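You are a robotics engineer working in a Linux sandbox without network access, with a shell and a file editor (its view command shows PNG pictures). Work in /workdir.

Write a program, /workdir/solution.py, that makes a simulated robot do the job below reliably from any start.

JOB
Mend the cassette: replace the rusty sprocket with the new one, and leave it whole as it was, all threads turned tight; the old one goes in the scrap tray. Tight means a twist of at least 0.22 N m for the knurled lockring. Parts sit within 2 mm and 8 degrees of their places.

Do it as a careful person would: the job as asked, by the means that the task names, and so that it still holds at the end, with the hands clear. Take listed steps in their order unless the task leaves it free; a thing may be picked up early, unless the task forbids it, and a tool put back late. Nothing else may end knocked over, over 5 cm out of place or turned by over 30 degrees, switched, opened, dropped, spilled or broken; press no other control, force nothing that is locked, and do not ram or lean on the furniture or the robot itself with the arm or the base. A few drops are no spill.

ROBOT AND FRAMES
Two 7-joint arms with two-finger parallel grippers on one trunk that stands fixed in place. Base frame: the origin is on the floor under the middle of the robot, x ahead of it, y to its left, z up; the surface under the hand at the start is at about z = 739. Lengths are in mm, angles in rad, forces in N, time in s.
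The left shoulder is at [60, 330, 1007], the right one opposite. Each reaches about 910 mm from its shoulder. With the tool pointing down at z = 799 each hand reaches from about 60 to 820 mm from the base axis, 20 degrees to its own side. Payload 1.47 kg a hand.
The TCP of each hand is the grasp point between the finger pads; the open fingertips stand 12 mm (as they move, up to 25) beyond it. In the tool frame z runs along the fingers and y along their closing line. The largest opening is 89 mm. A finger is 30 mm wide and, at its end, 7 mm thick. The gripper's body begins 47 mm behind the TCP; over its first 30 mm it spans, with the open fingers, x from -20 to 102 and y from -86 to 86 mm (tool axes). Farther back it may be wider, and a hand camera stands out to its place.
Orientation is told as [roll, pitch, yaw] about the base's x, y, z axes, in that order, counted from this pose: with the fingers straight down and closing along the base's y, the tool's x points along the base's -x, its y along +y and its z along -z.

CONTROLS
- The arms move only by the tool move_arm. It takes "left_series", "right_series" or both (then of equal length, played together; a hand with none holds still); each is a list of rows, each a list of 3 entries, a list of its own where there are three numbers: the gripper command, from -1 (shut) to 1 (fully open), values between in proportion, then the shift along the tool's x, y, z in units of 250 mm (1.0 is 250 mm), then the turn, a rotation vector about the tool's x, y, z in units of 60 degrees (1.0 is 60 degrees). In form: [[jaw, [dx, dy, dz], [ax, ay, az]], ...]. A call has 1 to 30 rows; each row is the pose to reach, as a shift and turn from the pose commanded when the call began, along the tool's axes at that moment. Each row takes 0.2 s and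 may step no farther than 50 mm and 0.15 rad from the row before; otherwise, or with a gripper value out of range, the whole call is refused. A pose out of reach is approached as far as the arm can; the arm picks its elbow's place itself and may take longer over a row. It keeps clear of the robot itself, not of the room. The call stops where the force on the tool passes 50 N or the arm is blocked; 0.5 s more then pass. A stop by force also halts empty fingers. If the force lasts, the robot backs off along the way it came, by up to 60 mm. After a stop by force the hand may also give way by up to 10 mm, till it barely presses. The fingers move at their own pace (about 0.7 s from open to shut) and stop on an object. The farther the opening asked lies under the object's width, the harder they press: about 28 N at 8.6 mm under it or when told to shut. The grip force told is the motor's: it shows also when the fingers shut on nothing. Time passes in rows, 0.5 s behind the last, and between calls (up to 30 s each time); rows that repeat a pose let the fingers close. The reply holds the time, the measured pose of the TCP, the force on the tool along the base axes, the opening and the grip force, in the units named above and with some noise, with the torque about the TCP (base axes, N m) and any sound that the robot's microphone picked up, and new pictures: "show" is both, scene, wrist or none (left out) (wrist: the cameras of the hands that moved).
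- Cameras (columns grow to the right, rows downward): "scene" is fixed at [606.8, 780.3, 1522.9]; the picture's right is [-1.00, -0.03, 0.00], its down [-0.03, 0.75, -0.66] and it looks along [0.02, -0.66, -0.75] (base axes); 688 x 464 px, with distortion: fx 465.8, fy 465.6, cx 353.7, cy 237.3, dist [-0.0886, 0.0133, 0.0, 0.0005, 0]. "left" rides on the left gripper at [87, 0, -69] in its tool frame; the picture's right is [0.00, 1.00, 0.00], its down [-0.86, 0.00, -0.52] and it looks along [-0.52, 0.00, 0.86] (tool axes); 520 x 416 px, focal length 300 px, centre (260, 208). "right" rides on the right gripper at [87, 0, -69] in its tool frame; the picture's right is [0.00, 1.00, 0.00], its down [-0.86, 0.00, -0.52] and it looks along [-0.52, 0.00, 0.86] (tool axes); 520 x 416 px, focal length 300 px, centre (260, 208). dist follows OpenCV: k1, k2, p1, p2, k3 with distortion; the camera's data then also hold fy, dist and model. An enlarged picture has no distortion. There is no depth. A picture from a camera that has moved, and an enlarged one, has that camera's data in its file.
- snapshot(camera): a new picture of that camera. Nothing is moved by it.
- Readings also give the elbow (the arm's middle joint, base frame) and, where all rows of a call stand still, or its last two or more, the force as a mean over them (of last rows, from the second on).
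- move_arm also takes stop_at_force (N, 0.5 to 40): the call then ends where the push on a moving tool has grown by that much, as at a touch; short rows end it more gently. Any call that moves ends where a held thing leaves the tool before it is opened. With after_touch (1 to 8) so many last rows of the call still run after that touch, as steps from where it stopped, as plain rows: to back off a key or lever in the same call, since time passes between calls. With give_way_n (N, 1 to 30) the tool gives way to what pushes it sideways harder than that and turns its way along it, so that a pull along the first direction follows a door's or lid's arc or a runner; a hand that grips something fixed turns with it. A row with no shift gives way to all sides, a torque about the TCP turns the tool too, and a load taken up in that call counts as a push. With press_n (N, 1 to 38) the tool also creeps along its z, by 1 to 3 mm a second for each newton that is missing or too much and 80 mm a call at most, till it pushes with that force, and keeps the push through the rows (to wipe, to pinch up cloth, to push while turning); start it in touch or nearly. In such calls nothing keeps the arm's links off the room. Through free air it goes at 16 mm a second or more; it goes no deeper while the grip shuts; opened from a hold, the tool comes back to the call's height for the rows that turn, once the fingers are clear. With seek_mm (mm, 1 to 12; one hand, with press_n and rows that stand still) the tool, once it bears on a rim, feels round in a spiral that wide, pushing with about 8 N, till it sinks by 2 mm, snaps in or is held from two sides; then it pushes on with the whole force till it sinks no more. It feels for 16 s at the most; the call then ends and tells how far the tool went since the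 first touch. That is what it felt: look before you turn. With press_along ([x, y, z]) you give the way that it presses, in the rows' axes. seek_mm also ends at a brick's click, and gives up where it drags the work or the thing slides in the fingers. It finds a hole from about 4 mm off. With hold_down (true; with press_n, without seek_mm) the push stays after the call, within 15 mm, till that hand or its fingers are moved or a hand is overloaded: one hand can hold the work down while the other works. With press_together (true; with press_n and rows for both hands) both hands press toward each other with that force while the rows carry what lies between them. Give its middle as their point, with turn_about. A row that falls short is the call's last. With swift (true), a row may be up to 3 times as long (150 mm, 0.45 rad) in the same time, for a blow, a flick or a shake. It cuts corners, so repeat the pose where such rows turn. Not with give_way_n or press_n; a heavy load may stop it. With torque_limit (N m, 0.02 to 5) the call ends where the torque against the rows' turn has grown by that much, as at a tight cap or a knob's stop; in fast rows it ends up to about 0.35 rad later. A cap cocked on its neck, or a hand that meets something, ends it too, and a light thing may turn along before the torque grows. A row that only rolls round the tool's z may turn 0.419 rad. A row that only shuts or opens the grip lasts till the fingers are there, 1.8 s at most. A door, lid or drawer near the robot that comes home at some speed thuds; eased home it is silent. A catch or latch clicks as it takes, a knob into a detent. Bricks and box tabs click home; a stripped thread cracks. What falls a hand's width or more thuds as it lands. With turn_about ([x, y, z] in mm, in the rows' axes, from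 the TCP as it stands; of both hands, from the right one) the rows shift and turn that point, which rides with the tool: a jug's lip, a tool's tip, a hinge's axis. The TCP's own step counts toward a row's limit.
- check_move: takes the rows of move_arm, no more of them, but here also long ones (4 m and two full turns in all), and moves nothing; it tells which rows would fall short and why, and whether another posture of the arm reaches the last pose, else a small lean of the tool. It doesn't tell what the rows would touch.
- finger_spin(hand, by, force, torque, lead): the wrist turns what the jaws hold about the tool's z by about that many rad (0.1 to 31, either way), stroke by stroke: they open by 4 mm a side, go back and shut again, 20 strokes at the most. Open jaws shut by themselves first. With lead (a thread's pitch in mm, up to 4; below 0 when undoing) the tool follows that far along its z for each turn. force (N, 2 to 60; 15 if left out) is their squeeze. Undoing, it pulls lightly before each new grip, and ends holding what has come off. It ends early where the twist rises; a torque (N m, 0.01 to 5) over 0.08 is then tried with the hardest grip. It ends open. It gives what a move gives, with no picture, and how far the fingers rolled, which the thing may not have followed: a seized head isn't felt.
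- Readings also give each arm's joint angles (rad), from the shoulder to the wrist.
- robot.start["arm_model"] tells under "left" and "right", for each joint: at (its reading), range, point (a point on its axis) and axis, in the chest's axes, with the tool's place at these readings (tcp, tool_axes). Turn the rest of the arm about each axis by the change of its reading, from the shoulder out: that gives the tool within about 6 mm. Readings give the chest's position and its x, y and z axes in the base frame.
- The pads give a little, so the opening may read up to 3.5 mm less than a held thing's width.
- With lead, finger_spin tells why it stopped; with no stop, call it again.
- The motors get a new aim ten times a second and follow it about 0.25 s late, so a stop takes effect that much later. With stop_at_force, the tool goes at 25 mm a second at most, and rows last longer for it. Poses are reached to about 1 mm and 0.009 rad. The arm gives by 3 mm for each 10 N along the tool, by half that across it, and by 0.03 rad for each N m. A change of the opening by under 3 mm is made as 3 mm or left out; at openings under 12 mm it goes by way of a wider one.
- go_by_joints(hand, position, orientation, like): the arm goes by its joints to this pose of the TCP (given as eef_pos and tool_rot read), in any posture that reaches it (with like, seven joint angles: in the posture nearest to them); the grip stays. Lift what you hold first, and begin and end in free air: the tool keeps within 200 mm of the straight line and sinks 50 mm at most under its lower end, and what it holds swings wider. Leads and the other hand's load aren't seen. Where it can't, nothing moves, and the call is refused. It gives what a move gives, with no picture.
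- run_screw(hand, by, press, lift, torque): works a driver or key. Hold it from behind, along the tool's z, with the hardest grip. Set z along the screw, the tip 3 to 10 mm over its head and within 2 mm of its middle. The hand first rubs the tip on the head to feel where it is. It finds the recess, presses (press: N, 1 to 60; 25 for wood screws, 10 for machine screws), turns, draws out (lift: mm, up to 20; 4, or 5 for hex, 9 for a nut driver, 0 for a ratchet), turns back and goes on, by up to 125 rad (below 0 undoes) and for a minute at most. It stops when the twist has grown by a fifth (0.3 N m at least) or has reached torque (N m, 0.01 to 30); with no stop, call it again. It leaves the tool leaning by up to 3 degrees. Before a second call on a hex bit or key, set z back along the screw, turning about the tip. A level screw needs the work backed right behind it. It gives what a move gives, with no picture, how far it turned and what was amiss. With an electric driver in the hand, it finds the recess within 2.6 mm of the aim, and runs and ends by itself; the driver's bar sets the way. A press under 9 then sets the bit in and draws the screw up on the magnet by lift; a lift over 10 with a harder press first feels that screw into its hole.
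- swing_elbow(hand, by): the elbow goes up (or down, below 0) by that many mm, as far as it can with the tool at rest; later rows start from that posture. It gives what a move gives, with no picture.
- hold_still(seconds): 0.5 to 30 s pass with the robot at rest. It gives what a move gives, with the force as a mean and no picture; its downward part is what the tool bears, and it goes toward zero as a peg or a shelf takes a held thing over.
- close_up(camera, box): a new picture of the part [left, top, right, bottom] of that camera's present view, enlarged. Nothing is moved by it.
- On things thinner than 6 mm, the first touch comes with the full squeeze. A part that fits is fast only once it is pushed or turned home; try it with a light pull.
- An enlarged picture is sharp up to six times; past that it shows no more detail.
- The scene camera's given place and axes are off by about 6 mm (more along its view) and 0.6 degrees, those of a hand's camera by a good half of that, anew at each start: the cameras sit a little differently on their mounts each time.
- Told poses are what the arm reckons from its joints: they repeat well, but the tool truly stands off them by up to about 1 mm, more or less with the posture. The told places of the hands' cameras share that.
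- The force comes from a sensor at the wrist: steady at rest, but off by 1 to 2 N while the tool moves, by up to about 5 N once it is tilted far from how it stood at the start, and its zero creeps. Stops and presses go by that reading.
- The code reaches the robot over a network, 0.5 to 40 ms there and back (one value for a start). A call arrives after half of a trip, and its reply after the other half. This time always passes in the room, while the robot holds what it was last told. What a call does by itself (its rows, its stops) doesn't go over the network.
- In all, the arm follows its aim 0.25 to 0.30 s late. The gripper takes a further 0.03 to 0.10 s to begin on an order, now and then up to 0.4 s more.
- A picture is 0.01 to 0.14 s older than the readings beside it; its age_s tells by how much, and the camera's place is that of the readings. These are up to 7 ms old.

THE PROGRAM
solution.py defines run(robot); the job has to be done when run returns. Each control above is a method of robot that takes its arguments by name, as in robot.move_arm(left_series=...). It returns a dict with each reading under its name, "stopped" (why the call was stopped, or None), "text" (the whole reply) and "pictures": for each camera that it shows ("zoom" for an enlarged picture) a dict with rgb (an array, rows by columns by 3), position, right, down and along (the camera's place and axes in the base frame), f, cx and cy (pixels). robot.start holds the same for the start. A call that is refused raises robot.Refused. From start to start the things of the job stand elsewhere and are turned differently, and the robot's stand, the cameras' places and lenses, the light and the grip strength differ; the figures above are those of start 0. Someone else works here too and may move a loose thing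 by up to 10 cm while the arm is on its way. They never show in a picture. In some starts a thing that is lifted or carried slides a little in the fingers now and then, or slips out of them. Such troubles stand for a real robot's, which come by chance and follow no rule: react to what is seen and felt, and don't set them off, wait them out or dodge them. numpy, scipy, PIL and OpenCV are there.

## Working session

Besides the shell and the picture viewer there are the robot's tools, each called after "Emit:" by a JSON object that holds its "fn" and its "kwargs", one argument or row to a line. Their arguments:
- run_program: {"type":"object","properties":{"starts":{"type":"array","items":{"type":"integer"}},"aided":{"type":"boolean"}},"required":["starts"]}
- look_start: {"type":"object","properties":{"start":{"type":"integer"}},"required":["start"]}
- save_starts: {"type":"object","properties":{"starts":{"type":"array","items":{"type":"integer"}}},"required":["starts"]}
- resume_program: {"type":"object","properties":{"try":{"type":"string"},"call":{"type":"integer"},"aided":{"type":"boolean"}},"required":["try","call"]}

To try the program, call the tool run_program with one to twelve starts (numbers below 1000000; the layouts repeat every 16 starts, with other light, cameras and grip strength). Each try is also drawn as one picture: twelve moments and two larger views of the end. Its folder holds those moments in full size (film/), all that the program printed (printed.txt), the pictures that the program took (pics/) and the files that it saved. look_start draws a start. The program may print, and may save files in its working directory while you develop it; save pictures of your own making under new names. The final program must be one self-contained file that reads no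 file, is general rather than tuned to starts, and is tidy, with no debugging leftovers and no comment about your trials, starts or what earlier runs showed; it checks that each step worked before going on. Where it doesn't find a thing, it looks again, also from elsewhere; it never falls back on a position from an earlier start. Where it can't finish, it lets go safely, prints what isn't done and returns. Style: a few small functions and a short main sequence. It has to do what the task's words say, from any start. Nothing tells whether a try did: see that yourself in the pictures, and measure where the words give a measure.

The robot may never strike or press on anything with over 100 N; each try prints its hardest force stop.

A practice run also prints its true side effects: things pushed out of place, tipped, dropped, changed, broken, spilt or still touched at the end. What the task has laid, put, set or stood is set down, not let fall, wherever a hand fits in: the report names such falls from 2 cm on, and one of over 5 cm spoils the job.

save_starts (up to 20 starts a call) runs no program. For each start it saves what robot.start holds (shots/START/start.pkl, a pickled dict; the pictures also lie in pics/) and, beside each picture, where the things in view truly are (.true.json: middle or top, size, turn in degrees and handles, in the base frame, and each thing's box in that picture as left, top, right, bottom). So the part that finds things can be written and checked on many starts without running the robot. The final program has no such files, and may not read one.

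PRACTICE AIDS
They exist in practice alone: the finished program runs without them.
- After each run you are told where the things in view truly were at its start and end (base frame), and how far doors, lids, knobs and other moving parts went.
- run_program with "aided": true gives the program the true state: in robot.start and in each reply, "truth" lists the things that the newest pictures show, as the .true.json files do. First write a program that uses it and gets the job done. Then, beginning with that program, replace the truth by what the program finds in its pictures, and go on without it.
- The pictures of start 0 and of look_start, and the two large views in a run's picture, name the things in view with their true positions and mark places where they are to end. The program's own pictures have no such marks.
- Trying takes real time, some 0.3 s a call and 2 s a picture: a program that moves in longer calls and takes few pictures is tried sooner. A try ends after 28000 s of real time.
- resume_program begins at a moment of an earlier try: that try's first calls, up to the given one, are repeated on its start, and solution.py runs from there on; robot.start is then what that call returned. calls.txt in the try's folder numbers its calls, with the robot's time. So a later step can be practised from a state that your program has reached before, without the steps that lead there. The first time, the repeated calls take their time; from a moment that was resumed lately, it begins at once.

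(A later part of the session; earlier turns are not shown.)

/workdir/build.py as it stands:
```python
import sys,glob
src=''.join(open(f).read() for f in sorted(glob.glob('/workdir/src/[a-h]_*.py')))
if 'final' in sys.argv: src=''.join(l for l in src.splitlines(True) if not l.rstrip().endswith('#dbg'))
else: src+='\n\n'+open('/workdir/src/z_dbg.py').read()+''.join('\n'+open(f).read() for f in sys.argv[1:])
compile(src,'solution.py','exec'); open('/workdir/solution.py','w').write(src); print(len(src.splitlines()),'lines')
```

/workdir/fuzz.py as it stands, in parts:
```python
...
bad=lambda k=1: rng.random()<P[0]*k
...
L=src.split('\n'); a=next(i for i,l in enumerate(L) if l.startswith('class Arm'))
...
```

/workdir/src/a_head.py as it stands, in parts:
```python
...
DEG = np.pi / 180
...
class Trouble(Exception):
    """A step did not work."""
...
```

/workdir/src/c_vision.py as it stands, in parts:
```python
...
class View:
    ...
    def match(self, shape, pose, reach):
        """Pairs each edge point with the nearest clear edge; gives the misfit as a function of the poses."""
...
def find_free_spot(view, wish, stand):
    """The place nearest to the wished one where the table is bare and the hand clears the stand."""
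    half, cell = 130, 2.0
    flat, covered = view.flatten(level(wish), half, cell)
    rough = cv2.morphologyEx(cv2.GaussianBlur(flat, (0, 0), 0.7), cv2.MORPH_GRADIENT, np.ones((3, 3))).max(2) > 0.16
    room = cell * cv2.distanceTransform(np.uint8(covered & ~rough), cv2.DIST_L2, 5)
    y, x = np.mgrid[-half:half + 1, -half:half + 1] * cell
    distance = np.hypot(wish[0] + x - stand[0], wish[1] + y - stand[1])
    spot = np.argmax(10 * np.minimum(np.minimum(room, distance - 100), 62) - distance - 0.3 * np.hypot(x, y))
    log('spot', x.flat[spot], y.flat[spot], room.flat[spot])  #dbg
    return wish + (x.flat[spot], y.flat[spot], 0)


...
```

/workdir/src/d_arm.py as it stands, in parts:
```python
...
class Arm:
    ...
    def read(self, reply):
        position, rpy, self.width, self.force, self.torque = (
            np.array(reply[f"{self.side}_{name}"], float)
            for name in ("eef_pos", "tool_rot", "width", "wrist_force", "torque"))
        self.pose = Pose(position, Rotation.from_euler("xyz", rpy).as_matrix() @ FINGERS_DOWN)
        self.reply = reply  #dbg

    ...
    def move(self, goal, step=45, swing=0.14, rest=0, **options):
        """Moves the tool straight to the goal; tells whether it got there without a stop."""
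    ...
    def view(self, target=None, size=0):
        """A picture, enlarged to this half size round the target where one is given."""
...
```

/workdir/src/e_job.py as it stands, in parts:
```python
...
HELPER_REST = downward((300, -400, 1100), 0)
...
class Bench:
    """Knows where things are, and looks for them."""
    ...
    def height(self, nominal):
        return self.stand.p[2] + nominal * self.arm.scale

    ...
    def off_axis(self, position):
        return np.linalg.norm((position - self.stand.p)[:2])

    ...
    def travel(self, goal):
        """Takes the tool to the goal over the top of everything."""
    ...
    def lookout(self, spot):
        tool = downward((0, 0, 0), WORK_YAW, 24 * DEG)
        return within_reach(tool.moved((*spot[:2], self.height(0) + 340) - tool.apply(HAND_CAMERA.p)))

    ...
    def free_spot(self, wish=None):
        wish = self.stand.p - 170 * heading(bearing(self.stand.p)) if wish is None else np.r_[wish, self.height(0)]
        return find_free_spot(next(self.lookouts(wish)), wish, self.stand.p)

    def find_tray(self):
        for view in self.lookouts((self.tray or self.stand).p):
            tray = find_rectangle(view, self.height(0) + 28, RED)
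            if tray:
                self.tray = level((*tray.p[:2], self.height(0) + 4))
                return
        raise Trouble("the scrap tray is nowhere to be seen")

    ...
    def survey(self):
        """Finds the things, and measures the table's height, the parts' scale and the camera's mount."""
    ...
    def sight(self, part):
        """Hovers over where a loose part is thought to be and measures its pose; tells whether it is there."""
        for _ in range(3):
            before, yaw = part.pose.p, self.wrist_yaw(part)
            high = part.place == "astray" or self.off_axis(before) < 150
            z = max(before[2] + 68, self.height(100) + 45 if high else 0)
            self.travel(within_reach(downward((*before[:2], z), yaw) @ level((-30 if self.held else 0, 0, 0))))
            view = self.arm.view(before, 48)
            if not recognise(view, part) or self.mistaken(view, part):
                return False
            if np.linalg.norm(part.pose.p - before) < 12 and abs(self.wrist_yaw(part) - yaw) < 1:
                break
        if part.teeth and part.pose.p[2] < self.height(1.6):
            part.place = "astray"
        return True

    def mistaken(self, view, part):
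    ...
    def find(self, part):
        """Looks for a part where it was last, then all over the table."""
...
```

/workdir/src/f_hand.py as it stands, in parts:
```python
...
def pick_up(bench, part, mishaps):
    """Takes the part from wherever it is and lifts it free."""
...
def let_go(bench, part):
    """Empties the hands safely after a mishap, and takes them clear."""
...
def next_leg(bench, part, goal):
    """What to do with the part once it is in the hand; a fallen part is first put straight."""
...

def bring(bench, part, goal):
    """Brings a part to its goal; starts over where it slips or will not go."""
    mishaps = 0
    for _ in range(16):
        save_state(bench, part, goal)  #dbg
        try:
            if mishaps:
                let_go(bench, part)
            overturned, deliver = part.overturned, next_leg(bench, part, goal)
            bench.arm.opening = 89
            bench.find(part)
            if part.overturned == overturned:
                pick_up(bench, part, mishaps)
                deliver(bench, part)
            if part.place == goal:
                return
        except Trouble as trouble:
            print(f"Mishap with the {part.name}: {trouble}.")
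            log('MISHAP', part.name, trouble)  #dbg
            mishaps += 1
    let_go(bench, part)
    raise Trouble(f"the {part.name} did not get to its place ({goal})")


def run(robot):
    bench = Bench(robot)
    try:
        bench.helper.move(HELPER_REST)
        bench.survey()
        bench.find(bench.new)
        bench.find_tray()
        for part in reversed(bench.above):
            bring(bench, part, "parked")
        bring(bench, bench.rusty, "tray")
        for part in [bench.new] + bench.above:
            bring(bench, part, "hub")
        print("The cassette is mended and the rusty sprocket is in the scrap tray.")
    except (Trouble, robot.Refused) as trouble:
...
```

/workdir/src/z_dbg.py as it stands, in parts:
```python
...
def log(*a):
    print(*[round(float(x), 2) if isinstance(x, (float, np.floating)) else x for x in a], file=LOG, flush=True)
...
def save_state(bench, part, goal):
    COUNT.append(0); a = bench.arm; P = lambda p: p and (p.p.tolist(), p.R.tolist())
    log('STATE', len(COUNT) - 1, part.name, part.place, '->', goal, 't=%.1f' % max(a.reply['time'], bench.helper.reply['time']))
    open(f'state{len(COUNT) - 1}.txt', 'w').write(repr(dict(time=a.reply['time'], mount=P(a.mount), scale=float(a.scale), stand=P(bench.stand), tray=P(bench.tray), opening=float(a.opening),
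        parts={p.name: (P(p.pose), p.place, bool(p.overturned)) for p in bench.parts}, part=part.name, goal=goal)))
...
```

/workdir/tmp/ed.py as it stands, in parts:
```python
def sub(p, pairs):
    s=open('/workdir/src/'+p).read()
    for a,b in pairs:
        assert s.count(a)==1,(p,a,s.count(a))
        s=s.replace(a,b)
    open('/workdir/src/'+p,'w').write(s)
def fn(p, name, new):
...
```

```bash
cd /workdir && cat fuzz.py; cat tmp/x2.py; cat tmp/ed.py; cat lg; cat tmp/v.py
```

```text
"""Runs solution.py against a crude random mock, to catch plain Python errors and refused rows."""
import sys, os, io, contextlib, numpy as np, collections, trace
from scipy.spatial.transform import Rotation as Ro
os.makedirs('/tmp/fz', exist_ok=True); os.chdir('/tmp/fz')
src=open('/workdir/solution.py').read(); G={'__name__':'__main__'}; exec(compile(src,'/workdir/solution.py','exec'),G)
G['keep']=lambda *a:None; G['save_state']=lambda *a:None
Pose,V=G['Pose'],G['View']; rng=np.random.default_rng(0); P=[0]
bad=lambda k=1: rng.random()<P[0]*k
V.search=lambda s,shape,g,r,t=(0,):(0.1 if bad(3) else .7, g.moved(rng.normal(0,.3,3)*(30 if bad() else 1)*(1,1,0)))
V.refine=lambda s,shape,p,rise=0,tilt=0:p
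V.score=lambda s,shape,p:.1 if bad() else (.3 if len(shape)==2 and shape[0].inner[0]>17 and not bad(8) else .7)
V.match=lambda s,*a:(lambda at,camera=None,growth=1:np.zeros(3))
V.locate=lambda s,shape,g,t:(s.score(shape,g),g.moved(0,(0,.4*bad(),0)))
V.colours=lambda s,p,r,a=np.zeros(48),z=0:rng.random((len(a),3))*(0 if bad(5) else 3)+r*np.array([1,0,0])
V.flatten=lambda s,pl,h,c:(np.zeros((2*h+1,2*h+1,3),np.float32),np.ones((2*h+1,2*h+1),bool))
G['find_rectangle']=lambda v,z,c:None if bad(5) else G['level']((650,-60,z))
class Robot:
    class Refused(Exception): pass
    def __init__(s):
        s.p={'left':G['downward']((400,250,1050),0),'right':G['downward']((400,-150,1050),0)}; s.w={'left':89,'right':89}; s.t=0; s.tz=0; s.start=s.reply()
    def reply(s,stop=None):
        s.t+=1; r=dict(time=s.t,stopped=stop,text='',truth=[])
        for k,p in s.p.items():
            r.update({k+'_eef_pos':list(p.p),k+'_tool_rot':list(Ro.from_matrix(p.R@G['FINGERS_DOWN']).as_euler('xyz')),k+'_width':s.w[k],k+'_wrist_force':[0,0,-3*bad(5)],k+'_torque':[0,0,s.tz],k+'_joint angles':[0]*7})
        s.tz=(s.tz+.1)%1
        return r
    def hold_still(s,seconds): return s.reply()
    def part(s):
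        f=sys._getframe()
        while f:
            for n in ('part','ring'):
                if isinstance(f.f_locals.get(n),G['Part']): return f.f_locals[n]
            f=f.f_back
    def move_arm(s,left_series=None,right_series=None,**o):
        k='left' if left_series else 'right'; rows=left_series or right_series; assert 1<=len(rows)<=30,len(rows)
        import json; json.dumps([rows,o])
        a=np.zeros(3); b=np.zeros(3)
        for j,d,r in rows:
            d=np.array(d)*250; r=np.array(r)*np.pi/3; assert -1<=j<=1
            assert np.linalg.norm(d-a)<=50 and np.linalg.norm(r-b)<=(.419 if not np.any(d-a) and not np.any(r[:2]) else .15),(d-a,r-b); a,b=d,r
        stop=None; names=[]; f=sys._getframe()
        while f: names.append(f.f_code.co_name); f=f.f_back
        goal=s.p[k]@Pose(a,G['turn'](b))
        if 'stop_at_force' in o and goal.p[2]<s.p[k].p[2]:
            part=s.part(); floor=739+G['tip_length'](max(s.w[k],1))
            if 'feel_height' in names and s.p[k].p[2]>830: floor+=part.seat+part.thickness+1.5 if part else 93.2
            if 'scrap' in names: floor+=4
            if goal.p[2]<floor: goal.p[2]=floor+1.2; stop='force'
        if 'stop_at_force' in o and (bad() or 'unscrew' in names and rng.random()<.5): stop='force'; goal=s.p[k]
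        if o.get('torque_limit',1)<.14 and rng.random()<.3: stop='torque'
        s.p[k]=goal
        if j>-1: s.w[k]=(j+1)*44.5
        elif s.w[k]>0: s.w[k]=s.part().width
        if j==-1 and s.w[k]>0 and bad(.3): s.w[k]=0; stop='the held thing left the tool'
        if bad(.02): stop='passed its limit'
        return s.reply(stop)
    def go_by_joints(s,hand,position,orientation,like):
        if bad(): raise s.Refused('no')
        s.p[hand]=Pose(np.array(position),Ro.from_euler('xyz',orientation).as_matrix()@G['FINGERS_DOWN']); return s.reply()
    def snapshot(s,camera,name=None):
        c=s.p['left']@G['HAND_CAMERA']; r=s.reply(); im=rng.integers(0,20,(26,32,3))+np.array([200,30,30])
        r['pictures']={name or camera:dict(rgb=im,position=c.p,right=c.R[:,0],down=c.R[:,1],along=c.R[:,2],f=18,cx=16,cy=13)}; return r
    def close_up(s,camera,box): assert 0<=box[0]<box[2]<=520 and 0<=box[1]<box[3]<=416,box; return s.snapshot(camera,'zoom')
hit=set()
def mon(code,line):
    if code.co_filename=='/workdir/solution.py': hit.add(line)
    return sys.monitoring.DISABLE
M=sys.monitoring; M.use_tool_id(1,'c'); M.register_callback(1,M.events.LINE,mon); M.set_events(1,M.events.LINE)
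C=collections.Counter()
for i in range(int(sys.argv[1])):
    P[0]=(0,.01,.03,.06)[i%4]; out=io.StringIO()
    with contextlib.redirect_stdout(out):
        try: G['run'](Robot())
        except G['Trouble'] as t: print('UNCAUGHT',t)
    C[(out.getvalue().strip().split('\n') or [''])[-1][:90]]+=1
for k,v in C.items(): print(v,k)
L=src.split('\n'); a=next(i for i,l in enumerate(L) if l.startswith('class Arm'))
print('not run:',[ (i+1,L[i].strip()[:40]) for i in range(a,len(L)) if i+1 not in hit and L[i].startswith('    ') and L[i].strip() and not L[i].strip().startswith(('"""','#','else','raise Trouble')) and 'dbg' not in L[i]][:25])
TRUE = {'lockring': 'lockring', '12': 'twelve', '13': 'thirteen', 'upper': 'spacer', 'lower': 'spacer', 'rusty': 'rusty', 'new': 'new spr'}
def truth(robot, part, cams=('left', 'scene')):
    for cam in cams:
        t = robot.snapshot(camera=cam)['truth']
        t = t if isinstance(t, list) else [x for v in t.values() for x in (v['things'] if isinstance(v, dict) else v)]
        t = [(x['name'], x['centre'], x['yaw'], x['tilt']) for x in t if TRUE[part.name.split()[0]] in x['name']]
        if t: break
    return t
def drop(bench, part, rng, distance=None):
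    arm = bench.arm
    if distance is None: distance = 0 if rng.random() < 0.3 else rng.uniform(5, 100)
    way = heading(bearing(bench.stand.p) + np.pi + rng.uniform(-.6, .6) if part is not bench.rusty else -np.pi / 2 + rng.uniform(-.3, .2))
    top = within_reach(downward(bench.on_axis(NOSE_TOP).p + (65 if distance == 0 else 50) * UP, WORK_YAW))
    bench.travel(top)
    if distance == 0:
        arm.set_opening(arm.width + 14)
    else:
        pace = distance / 3
        rows = [[(-1 if i < 2 else 1), list(way @ arm.aim.R * pace * (i + 1) / 250), [0, 0, 0]] for i in range(5)]
        arm.read(bench.arm.robot.move_arm(left_series=rows)); arm.aim = arm.pose; arm.opening = 89
    part.pose = bench.ground_under((arm.pose @ bench.held).p); bench.held = None; arm.opening = 89
    log('DROP', part.name, distance)
def run(robot):
    x = robot.start['left_eef_pos'][0]; rng = np.random.default_rng(int(x * 10))
    bench = Bench(robot); arm = bench.arm
    bench.helper.move(HELPER_REST); bench.survey()
    if round(x) in (435, 447, 448, 451):
        for part in bench.above[:-3:-1]:
            spot = bench.free_spot(COMMON_GROUND); arm.opening = 89
            bench.find(part); pick_up(bench, part, 0)
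            try: turn_over(bench, part, spot)
            except Trouble as t: log('MISHAP', t); let_go(bench, part)
            log('TRUTH', truth(robot, part, ['scene']))
            bring(bench, part, 'parked')
            log('TRUTH', truth(robot, part))
        return
    known = []
    for part in bench.above[::-1] + [bench.rusty]:
        try:
            arm.opening = 89; bench.find(part); pick_up(bench, part, 0); drop(bench, part, rng)
        except Trouble as t: log('MISHAP', t); let_go(bench, part); arm.opening = 89
        next(bench.lookouts(bench.stand.p - (60, 0, 0)))
        t = [k for k in truth(robot, part) if all(np.linalg.norm(np.subtract(k[1], q)) > 3 for q in known)]
        log('TRUTH', part.name, t, [bench.stand.inverse().apply(np.array(k[1])) for k in t])
        if not t: continue
        p = np.array(t[0][1], float); known.append(p)
        bench.travel(within_reach(downward((*p[:2], bench.height(100) + 55), np.clip(bearing(bench.stand.p - p) % (2 * np.pi), .4, 5.5) if bench.off_axis(p) > 30 else WORK_YAW)))
        arm.view(p, 50)
        if bench.off_axis(p) < 45 and p[2] > bench.height(55):
            part.pose = level(p)
            try:
                spot = None if part.support else bench.free_spot()
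                bench.sight(part); pick_up(bench, part, 0); let_go(bench, part)
            except Trouble as t: log('MISHAP', t); return
def sub(p, pairs):
    s=open('/workdir/src/'+p).read()
    for a,b in pairs:
        assert s.count(a)==1,(p,a,s.count(a))
        s=s.replace(a,b)
    open('/workdir/src/'+p,'w').write(s)
def fn(p, name, new):
    "replace a top-level function or a method"
    import re
    s=open('/workdir/src/'+p).read()
    m=re.search(r'^( *)def '+name+r'\(', s, re.M); ind=m.group(1)
    e=re.compile(r'\n+(?= {0,%d}[^\s)])'%len(ind)).search(s, m.end())
    end=e.start() if e else len(s.rstrip('\n'))
    s=s[:m.start()]+new.strip('\n')+s[end:] if new.strip() else s[:m.start()]+s[e.end():]
    open('/workdir/src/'+p,'w').write(s)
#!/bin/bash
# lg run : summary lines
grep -v '^      t=\|picture\|settle' runs/$1/log.txt | cut -c1-${2:-150}
import pickle, sys, time, json, glob
for f in ('a_head','b_shapes','c_vision'): exec(open(f'/workdir/src/{f}.py').read())
np.set_printoptions(precision=2, suppress=True, linewidth=200)
def mount_of(d): return Pose(np.array(d[:3],float), turn(d[3:]))
def draw(pic, view, shape, pose, sc=1.5, lab='', gam=.7):
    I=cv2.resize(pic['rgb'][...,::-1].copy(),None,fx=sc,fy=sc,interpolation=cv2.INTER_CUBIC)
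    I=(255*(I/255)**gam).astype(np.uint8)
    if pose is not None:
        for u in view.outline(shape,pose)[1]:
            i,j=int(u[1]*sc),int(u[0]*sc); I[i,j]=(255,255,0)
    cv2.putText(I,lab,(3,14),0,.45,(0,255,255),1)
    return I
def sheet(ims,nc,out='tmp/a.png'):
    H=max(i.shape[0] for i in ims); W=max(i.shape[1] for i in ims); M=np.zeros(((len(ims)+nc-1)//nc*H,nc*W,3),np.uint8)
    for k,i in enumerate(ims): M[k//nc*H:k//nc*H+i.shape[0],k%nc*W:k%nc*W+i.shape[1]]=i
    cv2.imwrite(out,M)
def full(n=6, lift=.4):
    s=bare_stand(); z=FIRST_SEAT
    L=[sprocket(14,z),spacer(z+SPROCKET),sprocket(13,z+PITCH),spacer(z+PITCH+SPROCKET),sprocket(12,z+2*PITCH),lockring(90.2+lift)]
    for l in L[:n]: s=s+l
    return s
def load(run,i):
    d=pickle.load(open(f'{run}/v{i:03d}.pkl','rb')); d['view']=View(d['pic'],Pose(*d['mount']),d['scale']); d['tool']=Pose(*d['tool']); return d
import re
def entries(run, key):
    "yield (picture index, numbers, line) for log lines starting with key"
    pic=0
    for l in open(f'{run}/log.txt'):
        if l.startswith('   picture'): pic=int(l.split()[1])
        elif l.startswith(key): yield pic,[float(x) for x in re.findall(r'-?\d+\.\d*',l)],l.strip()
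```

```bash
cd /workdir && python3 - <<'E'
s=open('fuzz.py').read()
s=s.replace("(0.1 if bad(3) else .7, g.moved","(0.1 if bad(3) else .7-1e-5*abs(g.p[2]-739), g.moved")
s=s.replace("""('\"\"\"','#','else','raise Trouble'))""","""('\"\"\"','#','else','raise Trouble','def ','@')) and not re.match(r'    \\w+: ',L[i])""").replace("import sys,","import re, sys,")
open('fuzz.py','w').write(s)
E
time python3 fuzz.py 12
```

```text
10 The cassette is mended and the rusty sprocket is in the scrap tray.
1 Not finished: the lockring did not get to its place (hub).
1 Not finished: the part slipped out of the fingers.
not run: [(424, 'except self.robot.Refused as refusal:'), (425, 'print("No change of posture:", refusal)'), (453, 'self.move(self.aim.moved(gain * np.clip('), (564, 'arm.unfold(above)'), (567, 'arm.aim = arm.pose'), (598, 'continue'), (711, 'return'), (728, 'part.pose = last'), (858, 'arm.move(upright, step=2, swing=0.04)'), (966, 'bench.find_tray()')]/workdir/solution.py:326: RuntimeWarning: overflow encountered in multiply
  room = cell * cv2.distanceTransform(np.uint8(covered & ~rough), cv2.DIST_L2, 5)
/workdir/solution.py:392: UserWarning: Gimbal lock detected. Setting third angle to zero since it is not possible to uniquely determine all angles.
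  reply = self.robot.move_arm(**{f"{self.side}_series": rows}, **options)
/workdir/solution.py:421: UserWarning: Gimbal lock detected. Setting third angle to zero since it is not possible to uniquely determine all angles.
  self.read(self.robot.go_by_joints(hand=self.side, position=list(goal.p), orientation=list(rpy),

real	0m3.220s
user	0m3.321s
sys	0m0.096s
```

```bash
cd /workdir && python3 - <<'E'
exec(open('tmp/ed.py').read())
sub('c_vision.py',[("spot = np.argmax(10 * np.minimum(np.minimum(room, distance - 100), 62) - distance - 0.3 * np.hypot(x, y))",
 "spot = np.argmax(10 * np.minimum(np.minimum(room, distance - 100), 62) - np.hypot(x, y))")])
sub('e_job.py',[("self.stand.p - 170 * heading","self.stand.p - 115 * heading"),
("""        if part.teeth and part.pose.p[2] < self.height(1.6):
            part.place = "astray"
        return True
""","""        part.place = self.whereabouts(part)
        return True

    def whereabouts(self, part):
        position = part.pose.p
        if part is self.rusty and np.linalg.norm((position - self.tray.p) * (1, 1, 2)) < 60:
            return "tray"
        if part.overturned or part.pose.tilt > 5 * DEG or part.teeth and position[2] < self.height(1.6):
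            return "astray"
        return "peg" if part is self.new and part.place != "parked" and self.off_axis(position) > 130 else part.place
""")])
fn('f_hand.py','bring','''
def bring(bench, part, goal):
    """Brings a part to its goal, starting over where it slips or will not go; tells whether it got there."""
    mishaps = 0
    for _ in range(16):
        save_state(bench, part, goal)  #dbg
        try:
            if mishaps:
                let_go(bench, part)
            overturned, deliver = part.overturned, next_leg(bench, part, goal)
            bench.arm.opening = 89
            bench.find(part)
            if part.place != goal and part.overturned == overturned:
                pick_up(bench, part, mishaps)
                deliver(bench, part)
            if part.place == goal:
                return True
        except Trouble as trouble:
            print(f"Mishap with the {part.name}: {trouble}.")
            log('MISHAP', part.name, trouble)  #dbg
            mishaps += 1
            if mishaps > 2:
                part.place = "astray"
    let_go(bench, part)
    return False


def mend(bench):
    bench.helper.move(HELPER_REST)
    bench.survey()
    bench.find(bench.new)
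    bench.find_tray()
    steps = [(part, "parked") for part in reversed(bench.above)] + [(bench.rusty, "tray")]
    for part, goal in steps + [(part, "hub") for part in [bench.new] + bench.above]:
        if not bring(bench, part, goal) and (goal != "tray" or bench.off_axis(part.pose.p) < 60):
            raise Trouble(f"the {part.name} does not get to its place")
''')
fn('f_hand.py','run','''
def run(robot):
    bench = Bench(robot)
    try:
        mend(bench)
    except (Trouble, robot.Refused) as trouble:
        print(f"Stopped: {trouble}.")
    with suppress(Trouble, robot.Refused):
        bench.travel(bench.lookout(bench.stand.p - (100, 0, 0)))
    bench.arm.view()  #dbg
    missing = [part.name for part in bench.parts if part.place != ("tray" if part is bench.rusty else "hub")]
    print(f"Not done; out of place: {', '.join(missing)}." if missing else "The cassette is mended and tight.")
''')
E
python3 build.py final && python3 fuzz.py 24 2>&1 | tail -8; python3 build.py && python3 fuzz.py 24 2>&1 | tail -8; grep -h '^sight new' runs/024_start*/log.txt | head; grep -h felt runs/024_start0/log.txt | head -1
```

```text
1123 lines
/workdir/solution.py:392: UserWarning: Gimbal lock detected. Setting third angle to zero since it is not possible to uniquely determine all angles.
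  reply = self.robot.move_arm(**{f"{self.side}_series": rows}, **options)
/workdir/solution.py:421: UserWarning: Gimbal lock detected. Setting third angle to zero since it is not possible to uniquely determine all angles.
  self.read(self.robot.go_by_joints(hand=self.side, position=list(goal.p), orientation=list(rpy),
22 The cassette is mended and tight.
1 Not done; out of place: rusty sprocket, new sprocket.
1 Not done; out of place: lockring.
not run: [(424, 'except self.robot.Refused as refusal:'), (425, 'print("No change of posture:", refusal)'), (453, 'self.move(self.aim.moved(gain * np.clip('), (564, 'arm.unfold(above)'), (567, 'arm.aim = arm.pose'), (598, 'continue'), (690, 'return "tray"'), (718, 'return'), (735, 'part.pose = last')]
1180 lines
  reply = self.robot.move_arm(**{f"{self.side}_series": rows}, **options)
/workdir/solution.py:426: UserWarning: Gimbal lock detected. Setting third angle to zero since it is not possible to uniquely determine all angles.
  self.read(self.robot.go_by_joints(hand=self.side, position=list(goal.p), orientation=list(rpy),
18 The cassette is mended and tight.
3 Not done; out of place: lockring.
2 Not done; out of place: rusty sprocket, new sprocket.
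1 Not done; out of place: 13 tooth sprocket, upper spacer, 12 tooth sprocket, lockring.
not run: [(459, 'self.move(self.aim.moved(gain * np.clip('), (572, 'arm.unfold(above)'), (575, 'arm.aim = arm.pose'), (606, 'continue'), (701, 'return "tray"'), (731, 'return'), (748, 'part.pose = last'), (998, 'bench.find_tray()'), (1167, 'COUNT[0] += 1'), (1168, 'pickle.dump(dict(pic=picture, tool=(a.po'), (1169, "log('   picture', COUNT[0])"), (1171, 'COUNT.append(0); a = bench.arm; P = lamb'), (1172, "log('STATE', len(COUNT) - 1, part.name, "), (1173, "open(f'state{len(COUNT) - 1}.txt', 'w')."), (1174, 'parts={p.name: (P(p.pose), p.place, bool'), (1176, 'b = Bench(robot); P = lambda p: p and Po'), (1177, 'b.arm.mount, b.arm.scale, b.stand, b.tra'), (1178, "steps = [(p, 'parked') for p in b.above["), (1179, "for n, (p, place, o) in s['parts'].items"), (1180, 'return b, steps[[(p.name, d) for p, d in')]
sight new sprocket 0.12 [750.16  96.6  754.34] [15.27 -8.37 -0.3 ] 16.53 0.92
sight new sprocket 0.16 [738.17  92.47 771.1 ] [  3.27 -12.5   16.46] 27.5 2.01
sight new sprocket 0.12 [751.5  111.45 765.82] [16.61  6.48 11.18] 20.43 22.17
sight new sprocket 0.14 [746.91  97.76 755.81] [11.49 -7.21  1.16] 26.98 6.52
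sight new sprocket 0.18 [741.99 122.85 737.86] [  6.56  17.88 -16.79] 7.58 3.33
sight new sprocket 0.14 [742.74 122.01 747.14] [ 7.31 17.04 -7.51] 5.21 16.63
sight new sprocket 0.14 [753.07 116.55 755.7 ] [18.04 12.62  1.05] -6.41 2.59
sight new sprocket 0.15 [753.46 109.09 771.88] [18.43  5.16 17.24] -5.88 2.22
sight new sprocket 0.13 [750.03 122.84 762.55] [14.99 18.91  7.9 ] -25.88 16.48
sight new sprocket 0.14 [759.96  94.41 756.25] [ -2.17 -12.52   1.6 ] -2.4 0.48
   felt 738.65 [-0.3  0.4  2.8]
```

```bash
cd /workdir && ls runs | tail -30; for s in 0 1 4 5 12; do echo == $s; grep -c '^sight new' runs/024_start$s/log.txt; grep -h '^sight new' runs/024_start$s/log.txt | tail -2;  grep -h felt runs/024_start$s/log.txt | head -1; done; ./lg 024_start0 | head -50
```

```text
020_start6
021_start11
021_start12
022_start1
022_start12
022_start2
022_start3
022_start4
022_start9
023_start12
023_start15
023_start3
024_start0
024_start1
024_start12
024_start3
024_start4
024_start5
025_start1
025_start10
025_start11
025_start13
025_start2
025_start3
025_start4
025_start5
025_start6
025_start7
025_start8
025_start9
== 0
16
sight new sprocket 0.73 [759.1  444.18 754.16] [ 0.11 -0.14 -0.08] -50.79 0.05
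sight new sprocket 0.73 [759.12 444.47 754.25] [0.01 0.29 0.09] -50.79 0.1
   felt 738.65 [-0.3  0.4  2.8]
== 1
8
sight new sprocket 0.65 [708.22 405.78 746.78] [-0.94 -1.01  0.47] 2.55 0.47
sight new sprocket 0.73 [708.54 406.47 746.72] [ 0.32  0.69 -0.05] -48.79 0.39
   felt 730.3 [0.1 0.4 2.3]
== 4
2
sight new sprocket 0.62 [537.11 496.27 748.61] [0.14 0.52 0.33] -4.92 0.55
sight new sprocket 0.66 [537.13 496.17 748.89] [ 0.02 -0.11  0.27] -30.63 0.11
   felt 732.29 [-0.3  0.5  2.5]
== 5
2
sight new sprocket 0.61 [593.88 414.56 760.03] [-0.3  -1.    1.25] -6.48 0.34
sight new sprocket 0.74 [593.78 414.49 760.32] [-0.09 -0.07  0.29] -32.15 0.24
   felt 742.79 [-0.1  0.2  2.6]
== 12
19
sight new sprocket 0.73 [610.05 440.18 749.8 ] [-0.03 -0.14  0.1 ] -33.54 0.12
sight new sprocket 0.74 [610.02 440.29 749.69] [-0.03  0.1  -0.11] -33.59 0.1
   felt 732.03 [-0.2  0.1  2.4]
find_stand 0.65 [0.39 0.45 0.57] [744.55 101.58 722.43] -100.88
spot 8.0 0.0 85.15
   felt 738.65 [-0.3  0.4  2.8]
stand 0.44 0.52 [736.47 102.41 728.61] -100.75
stand 0.53 0.58 [736.5  107.17 729.16] -100.86
stand 0.48 0.55 [732.3  104.53 729.01] -100.8
stand 0.5 0.56 [737.42 105.69 728.89] -100.83
calibrated [-2.76 -0.89  0.03  2.79  1.8   1.38 -0.13 -0.08 -0.05] 0.31 95.93
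   felt 827.4 [0.2 0.3 2.2]
calibrated [-0.05  0.02 -0.    2.77  1.46  3.14 -0.13 -0.08 -0.05] 0.31 95.23
scan 0.29 [734.9  104.97 754.65]
sight new sprocket 0.12 [750.16  96.6  754.34] [15.27 -8.37 -0.3 ] 16.53 0.92
sight new sprocket 0.16 [738.17  92.47 771.1 ] [  3.27 -12.5   16.46] 27.5 2.01
sight new sprocket 0.12 [751.5  111.45 765.82] [16.61  6.48 11.18] 20.43 22.17
scan 0.27 [735.42 104.97 754.65]
sight new sprocket 0.14 [746.91  97.76 755.81] [11.49 -7.21  1.16] 26.98 6.52
sight new sprocket 0.18 [741.99 122.85 737.86] [  6.56  17.88 -16.79] 7.58 3.33
sight new sprocket 0.14 [742.74 122.01 747.14] [ 7.31 17.04 -7.51] 5.21 16.63
scan 0.27 [735.04 103.93 754.65]
sight new sprocket 0.14 [753.07 116.55 755.7 ] [18.04 12.62  1.05] -6.41 2.59
sight new sprocket 0.15 [753.46 109.09 771.88] [18.43  5.16 17.24] -5.88 2.22
sight new sprocket 0.13 [750.03 122.84 762.55] [14.99 18.91  7.9 ] -25.88 16.48
scan 0.27 [762.13 106.92 754.65]
sight new sprocket 0.14 [759.96  94.41 756.25] [ -2.17 -12.52   1.6 ] -2.4 0.48
sight new sprocket 0.15 [756.7  100.33 737.53] [ -5.43  -6.6  -17.12] -8.18 2.96
sight new sprocket 0.14 [764.34 114.48 746.84] [ 2.21  7.56 -7.81] -0.63 14.58
scan 0.22 [749.12 103.63 754.65]
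scan 0.15 [498.8  231.48 754.65]
scan 0.55 [762.57 452.64 740.65]
sight new sprocket 0.25 [755.66 446.74 745.65] [-6.91 -5.9   5.01] 0.11 1.26
sight new sprocket 0.69 [759.   444.32 754.23] [-3.58 -8.32 13.59] 0.6 0.31
   mark [0.02 1.61] 12
sight new sprocket 0.73 [759.1  444.18 754.16] [ 0.11 -0.14 -0.08] -50.79 0.05
   mark [0.01 1.75] 0
rectangle 0.85 None
rectangle 0.85 None
rectangle 0.85 None
rectangle 0.99 [658.36 -82.82 766.65]
STATE 1 lockring park t=127.9
spot 8.0 0.0 87.88
stand 0.54 0.55 [734.75 104.95 738.65] -100.85
depth [-0.15 -0.45 -0.06]
grasped lockring 40.64 [-0.27 -0.15 28.66] [-0.1  0.3  0.1]
unscrewed 2
held lockring 0.53 [ 0.58  0.1  27.63] [ 0.44 -0.27 -0.91] [-0.15  0.11  0.01]
released lockring [574.65  80.96 738.86] 0.22
STATE 2 12 tooth sprocket park t=202.2
stand 0.58 0.58 [734.52 104.72 738.64] -100.84
depth [-0.22  0.18  0.24]
grasped 12 tooth sprocket 51.24 [ 0.08 -0.13 21.02] [ 0.2  0.1 -0.1]
```

```bash
cd /workdir && python3 - <<'E'
exec(open('tmp/ed.py').read())
fn('e_job.py','whereabouts','''
    def whereabouts(self, part):
        position = part.pose.p
        if part is self.rusty and np.linalg.norm((position - self.tray.p) * (1, 1, 2)) < 60:
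            return "tray"
        if part.pose.tilt > 5 * DEG or part.teeth and position[2] < self.height(1.6):
            return "astray"
        if part is self.new and self.off_axis(position) > 130 and position[2] > self.height(11):
            return "peg"
        return "astray" if part.overturned else part.place
''')
E
python3 build.py && python3 fuzz.py 8 2>&1 | tail -4 | cut -c1-200
```

```text
1182 lines
  self.read(self.robot.go_by_joints(hand=self.side, position=list(goal.p), orientation=list(rpy),
6 The cassette is mended and tight.
2 Not done; out of place: lockring.
not run: [(459, 'self.move(self.aim.moved(gain * np.clip('), (572, 'arm.unfold(above)'), (575, 'arm.aim = arm.pose'), (606, 'continue'), (701, 'return "tray"'), (705, 'return "peg"'), (733, 'return'),
```

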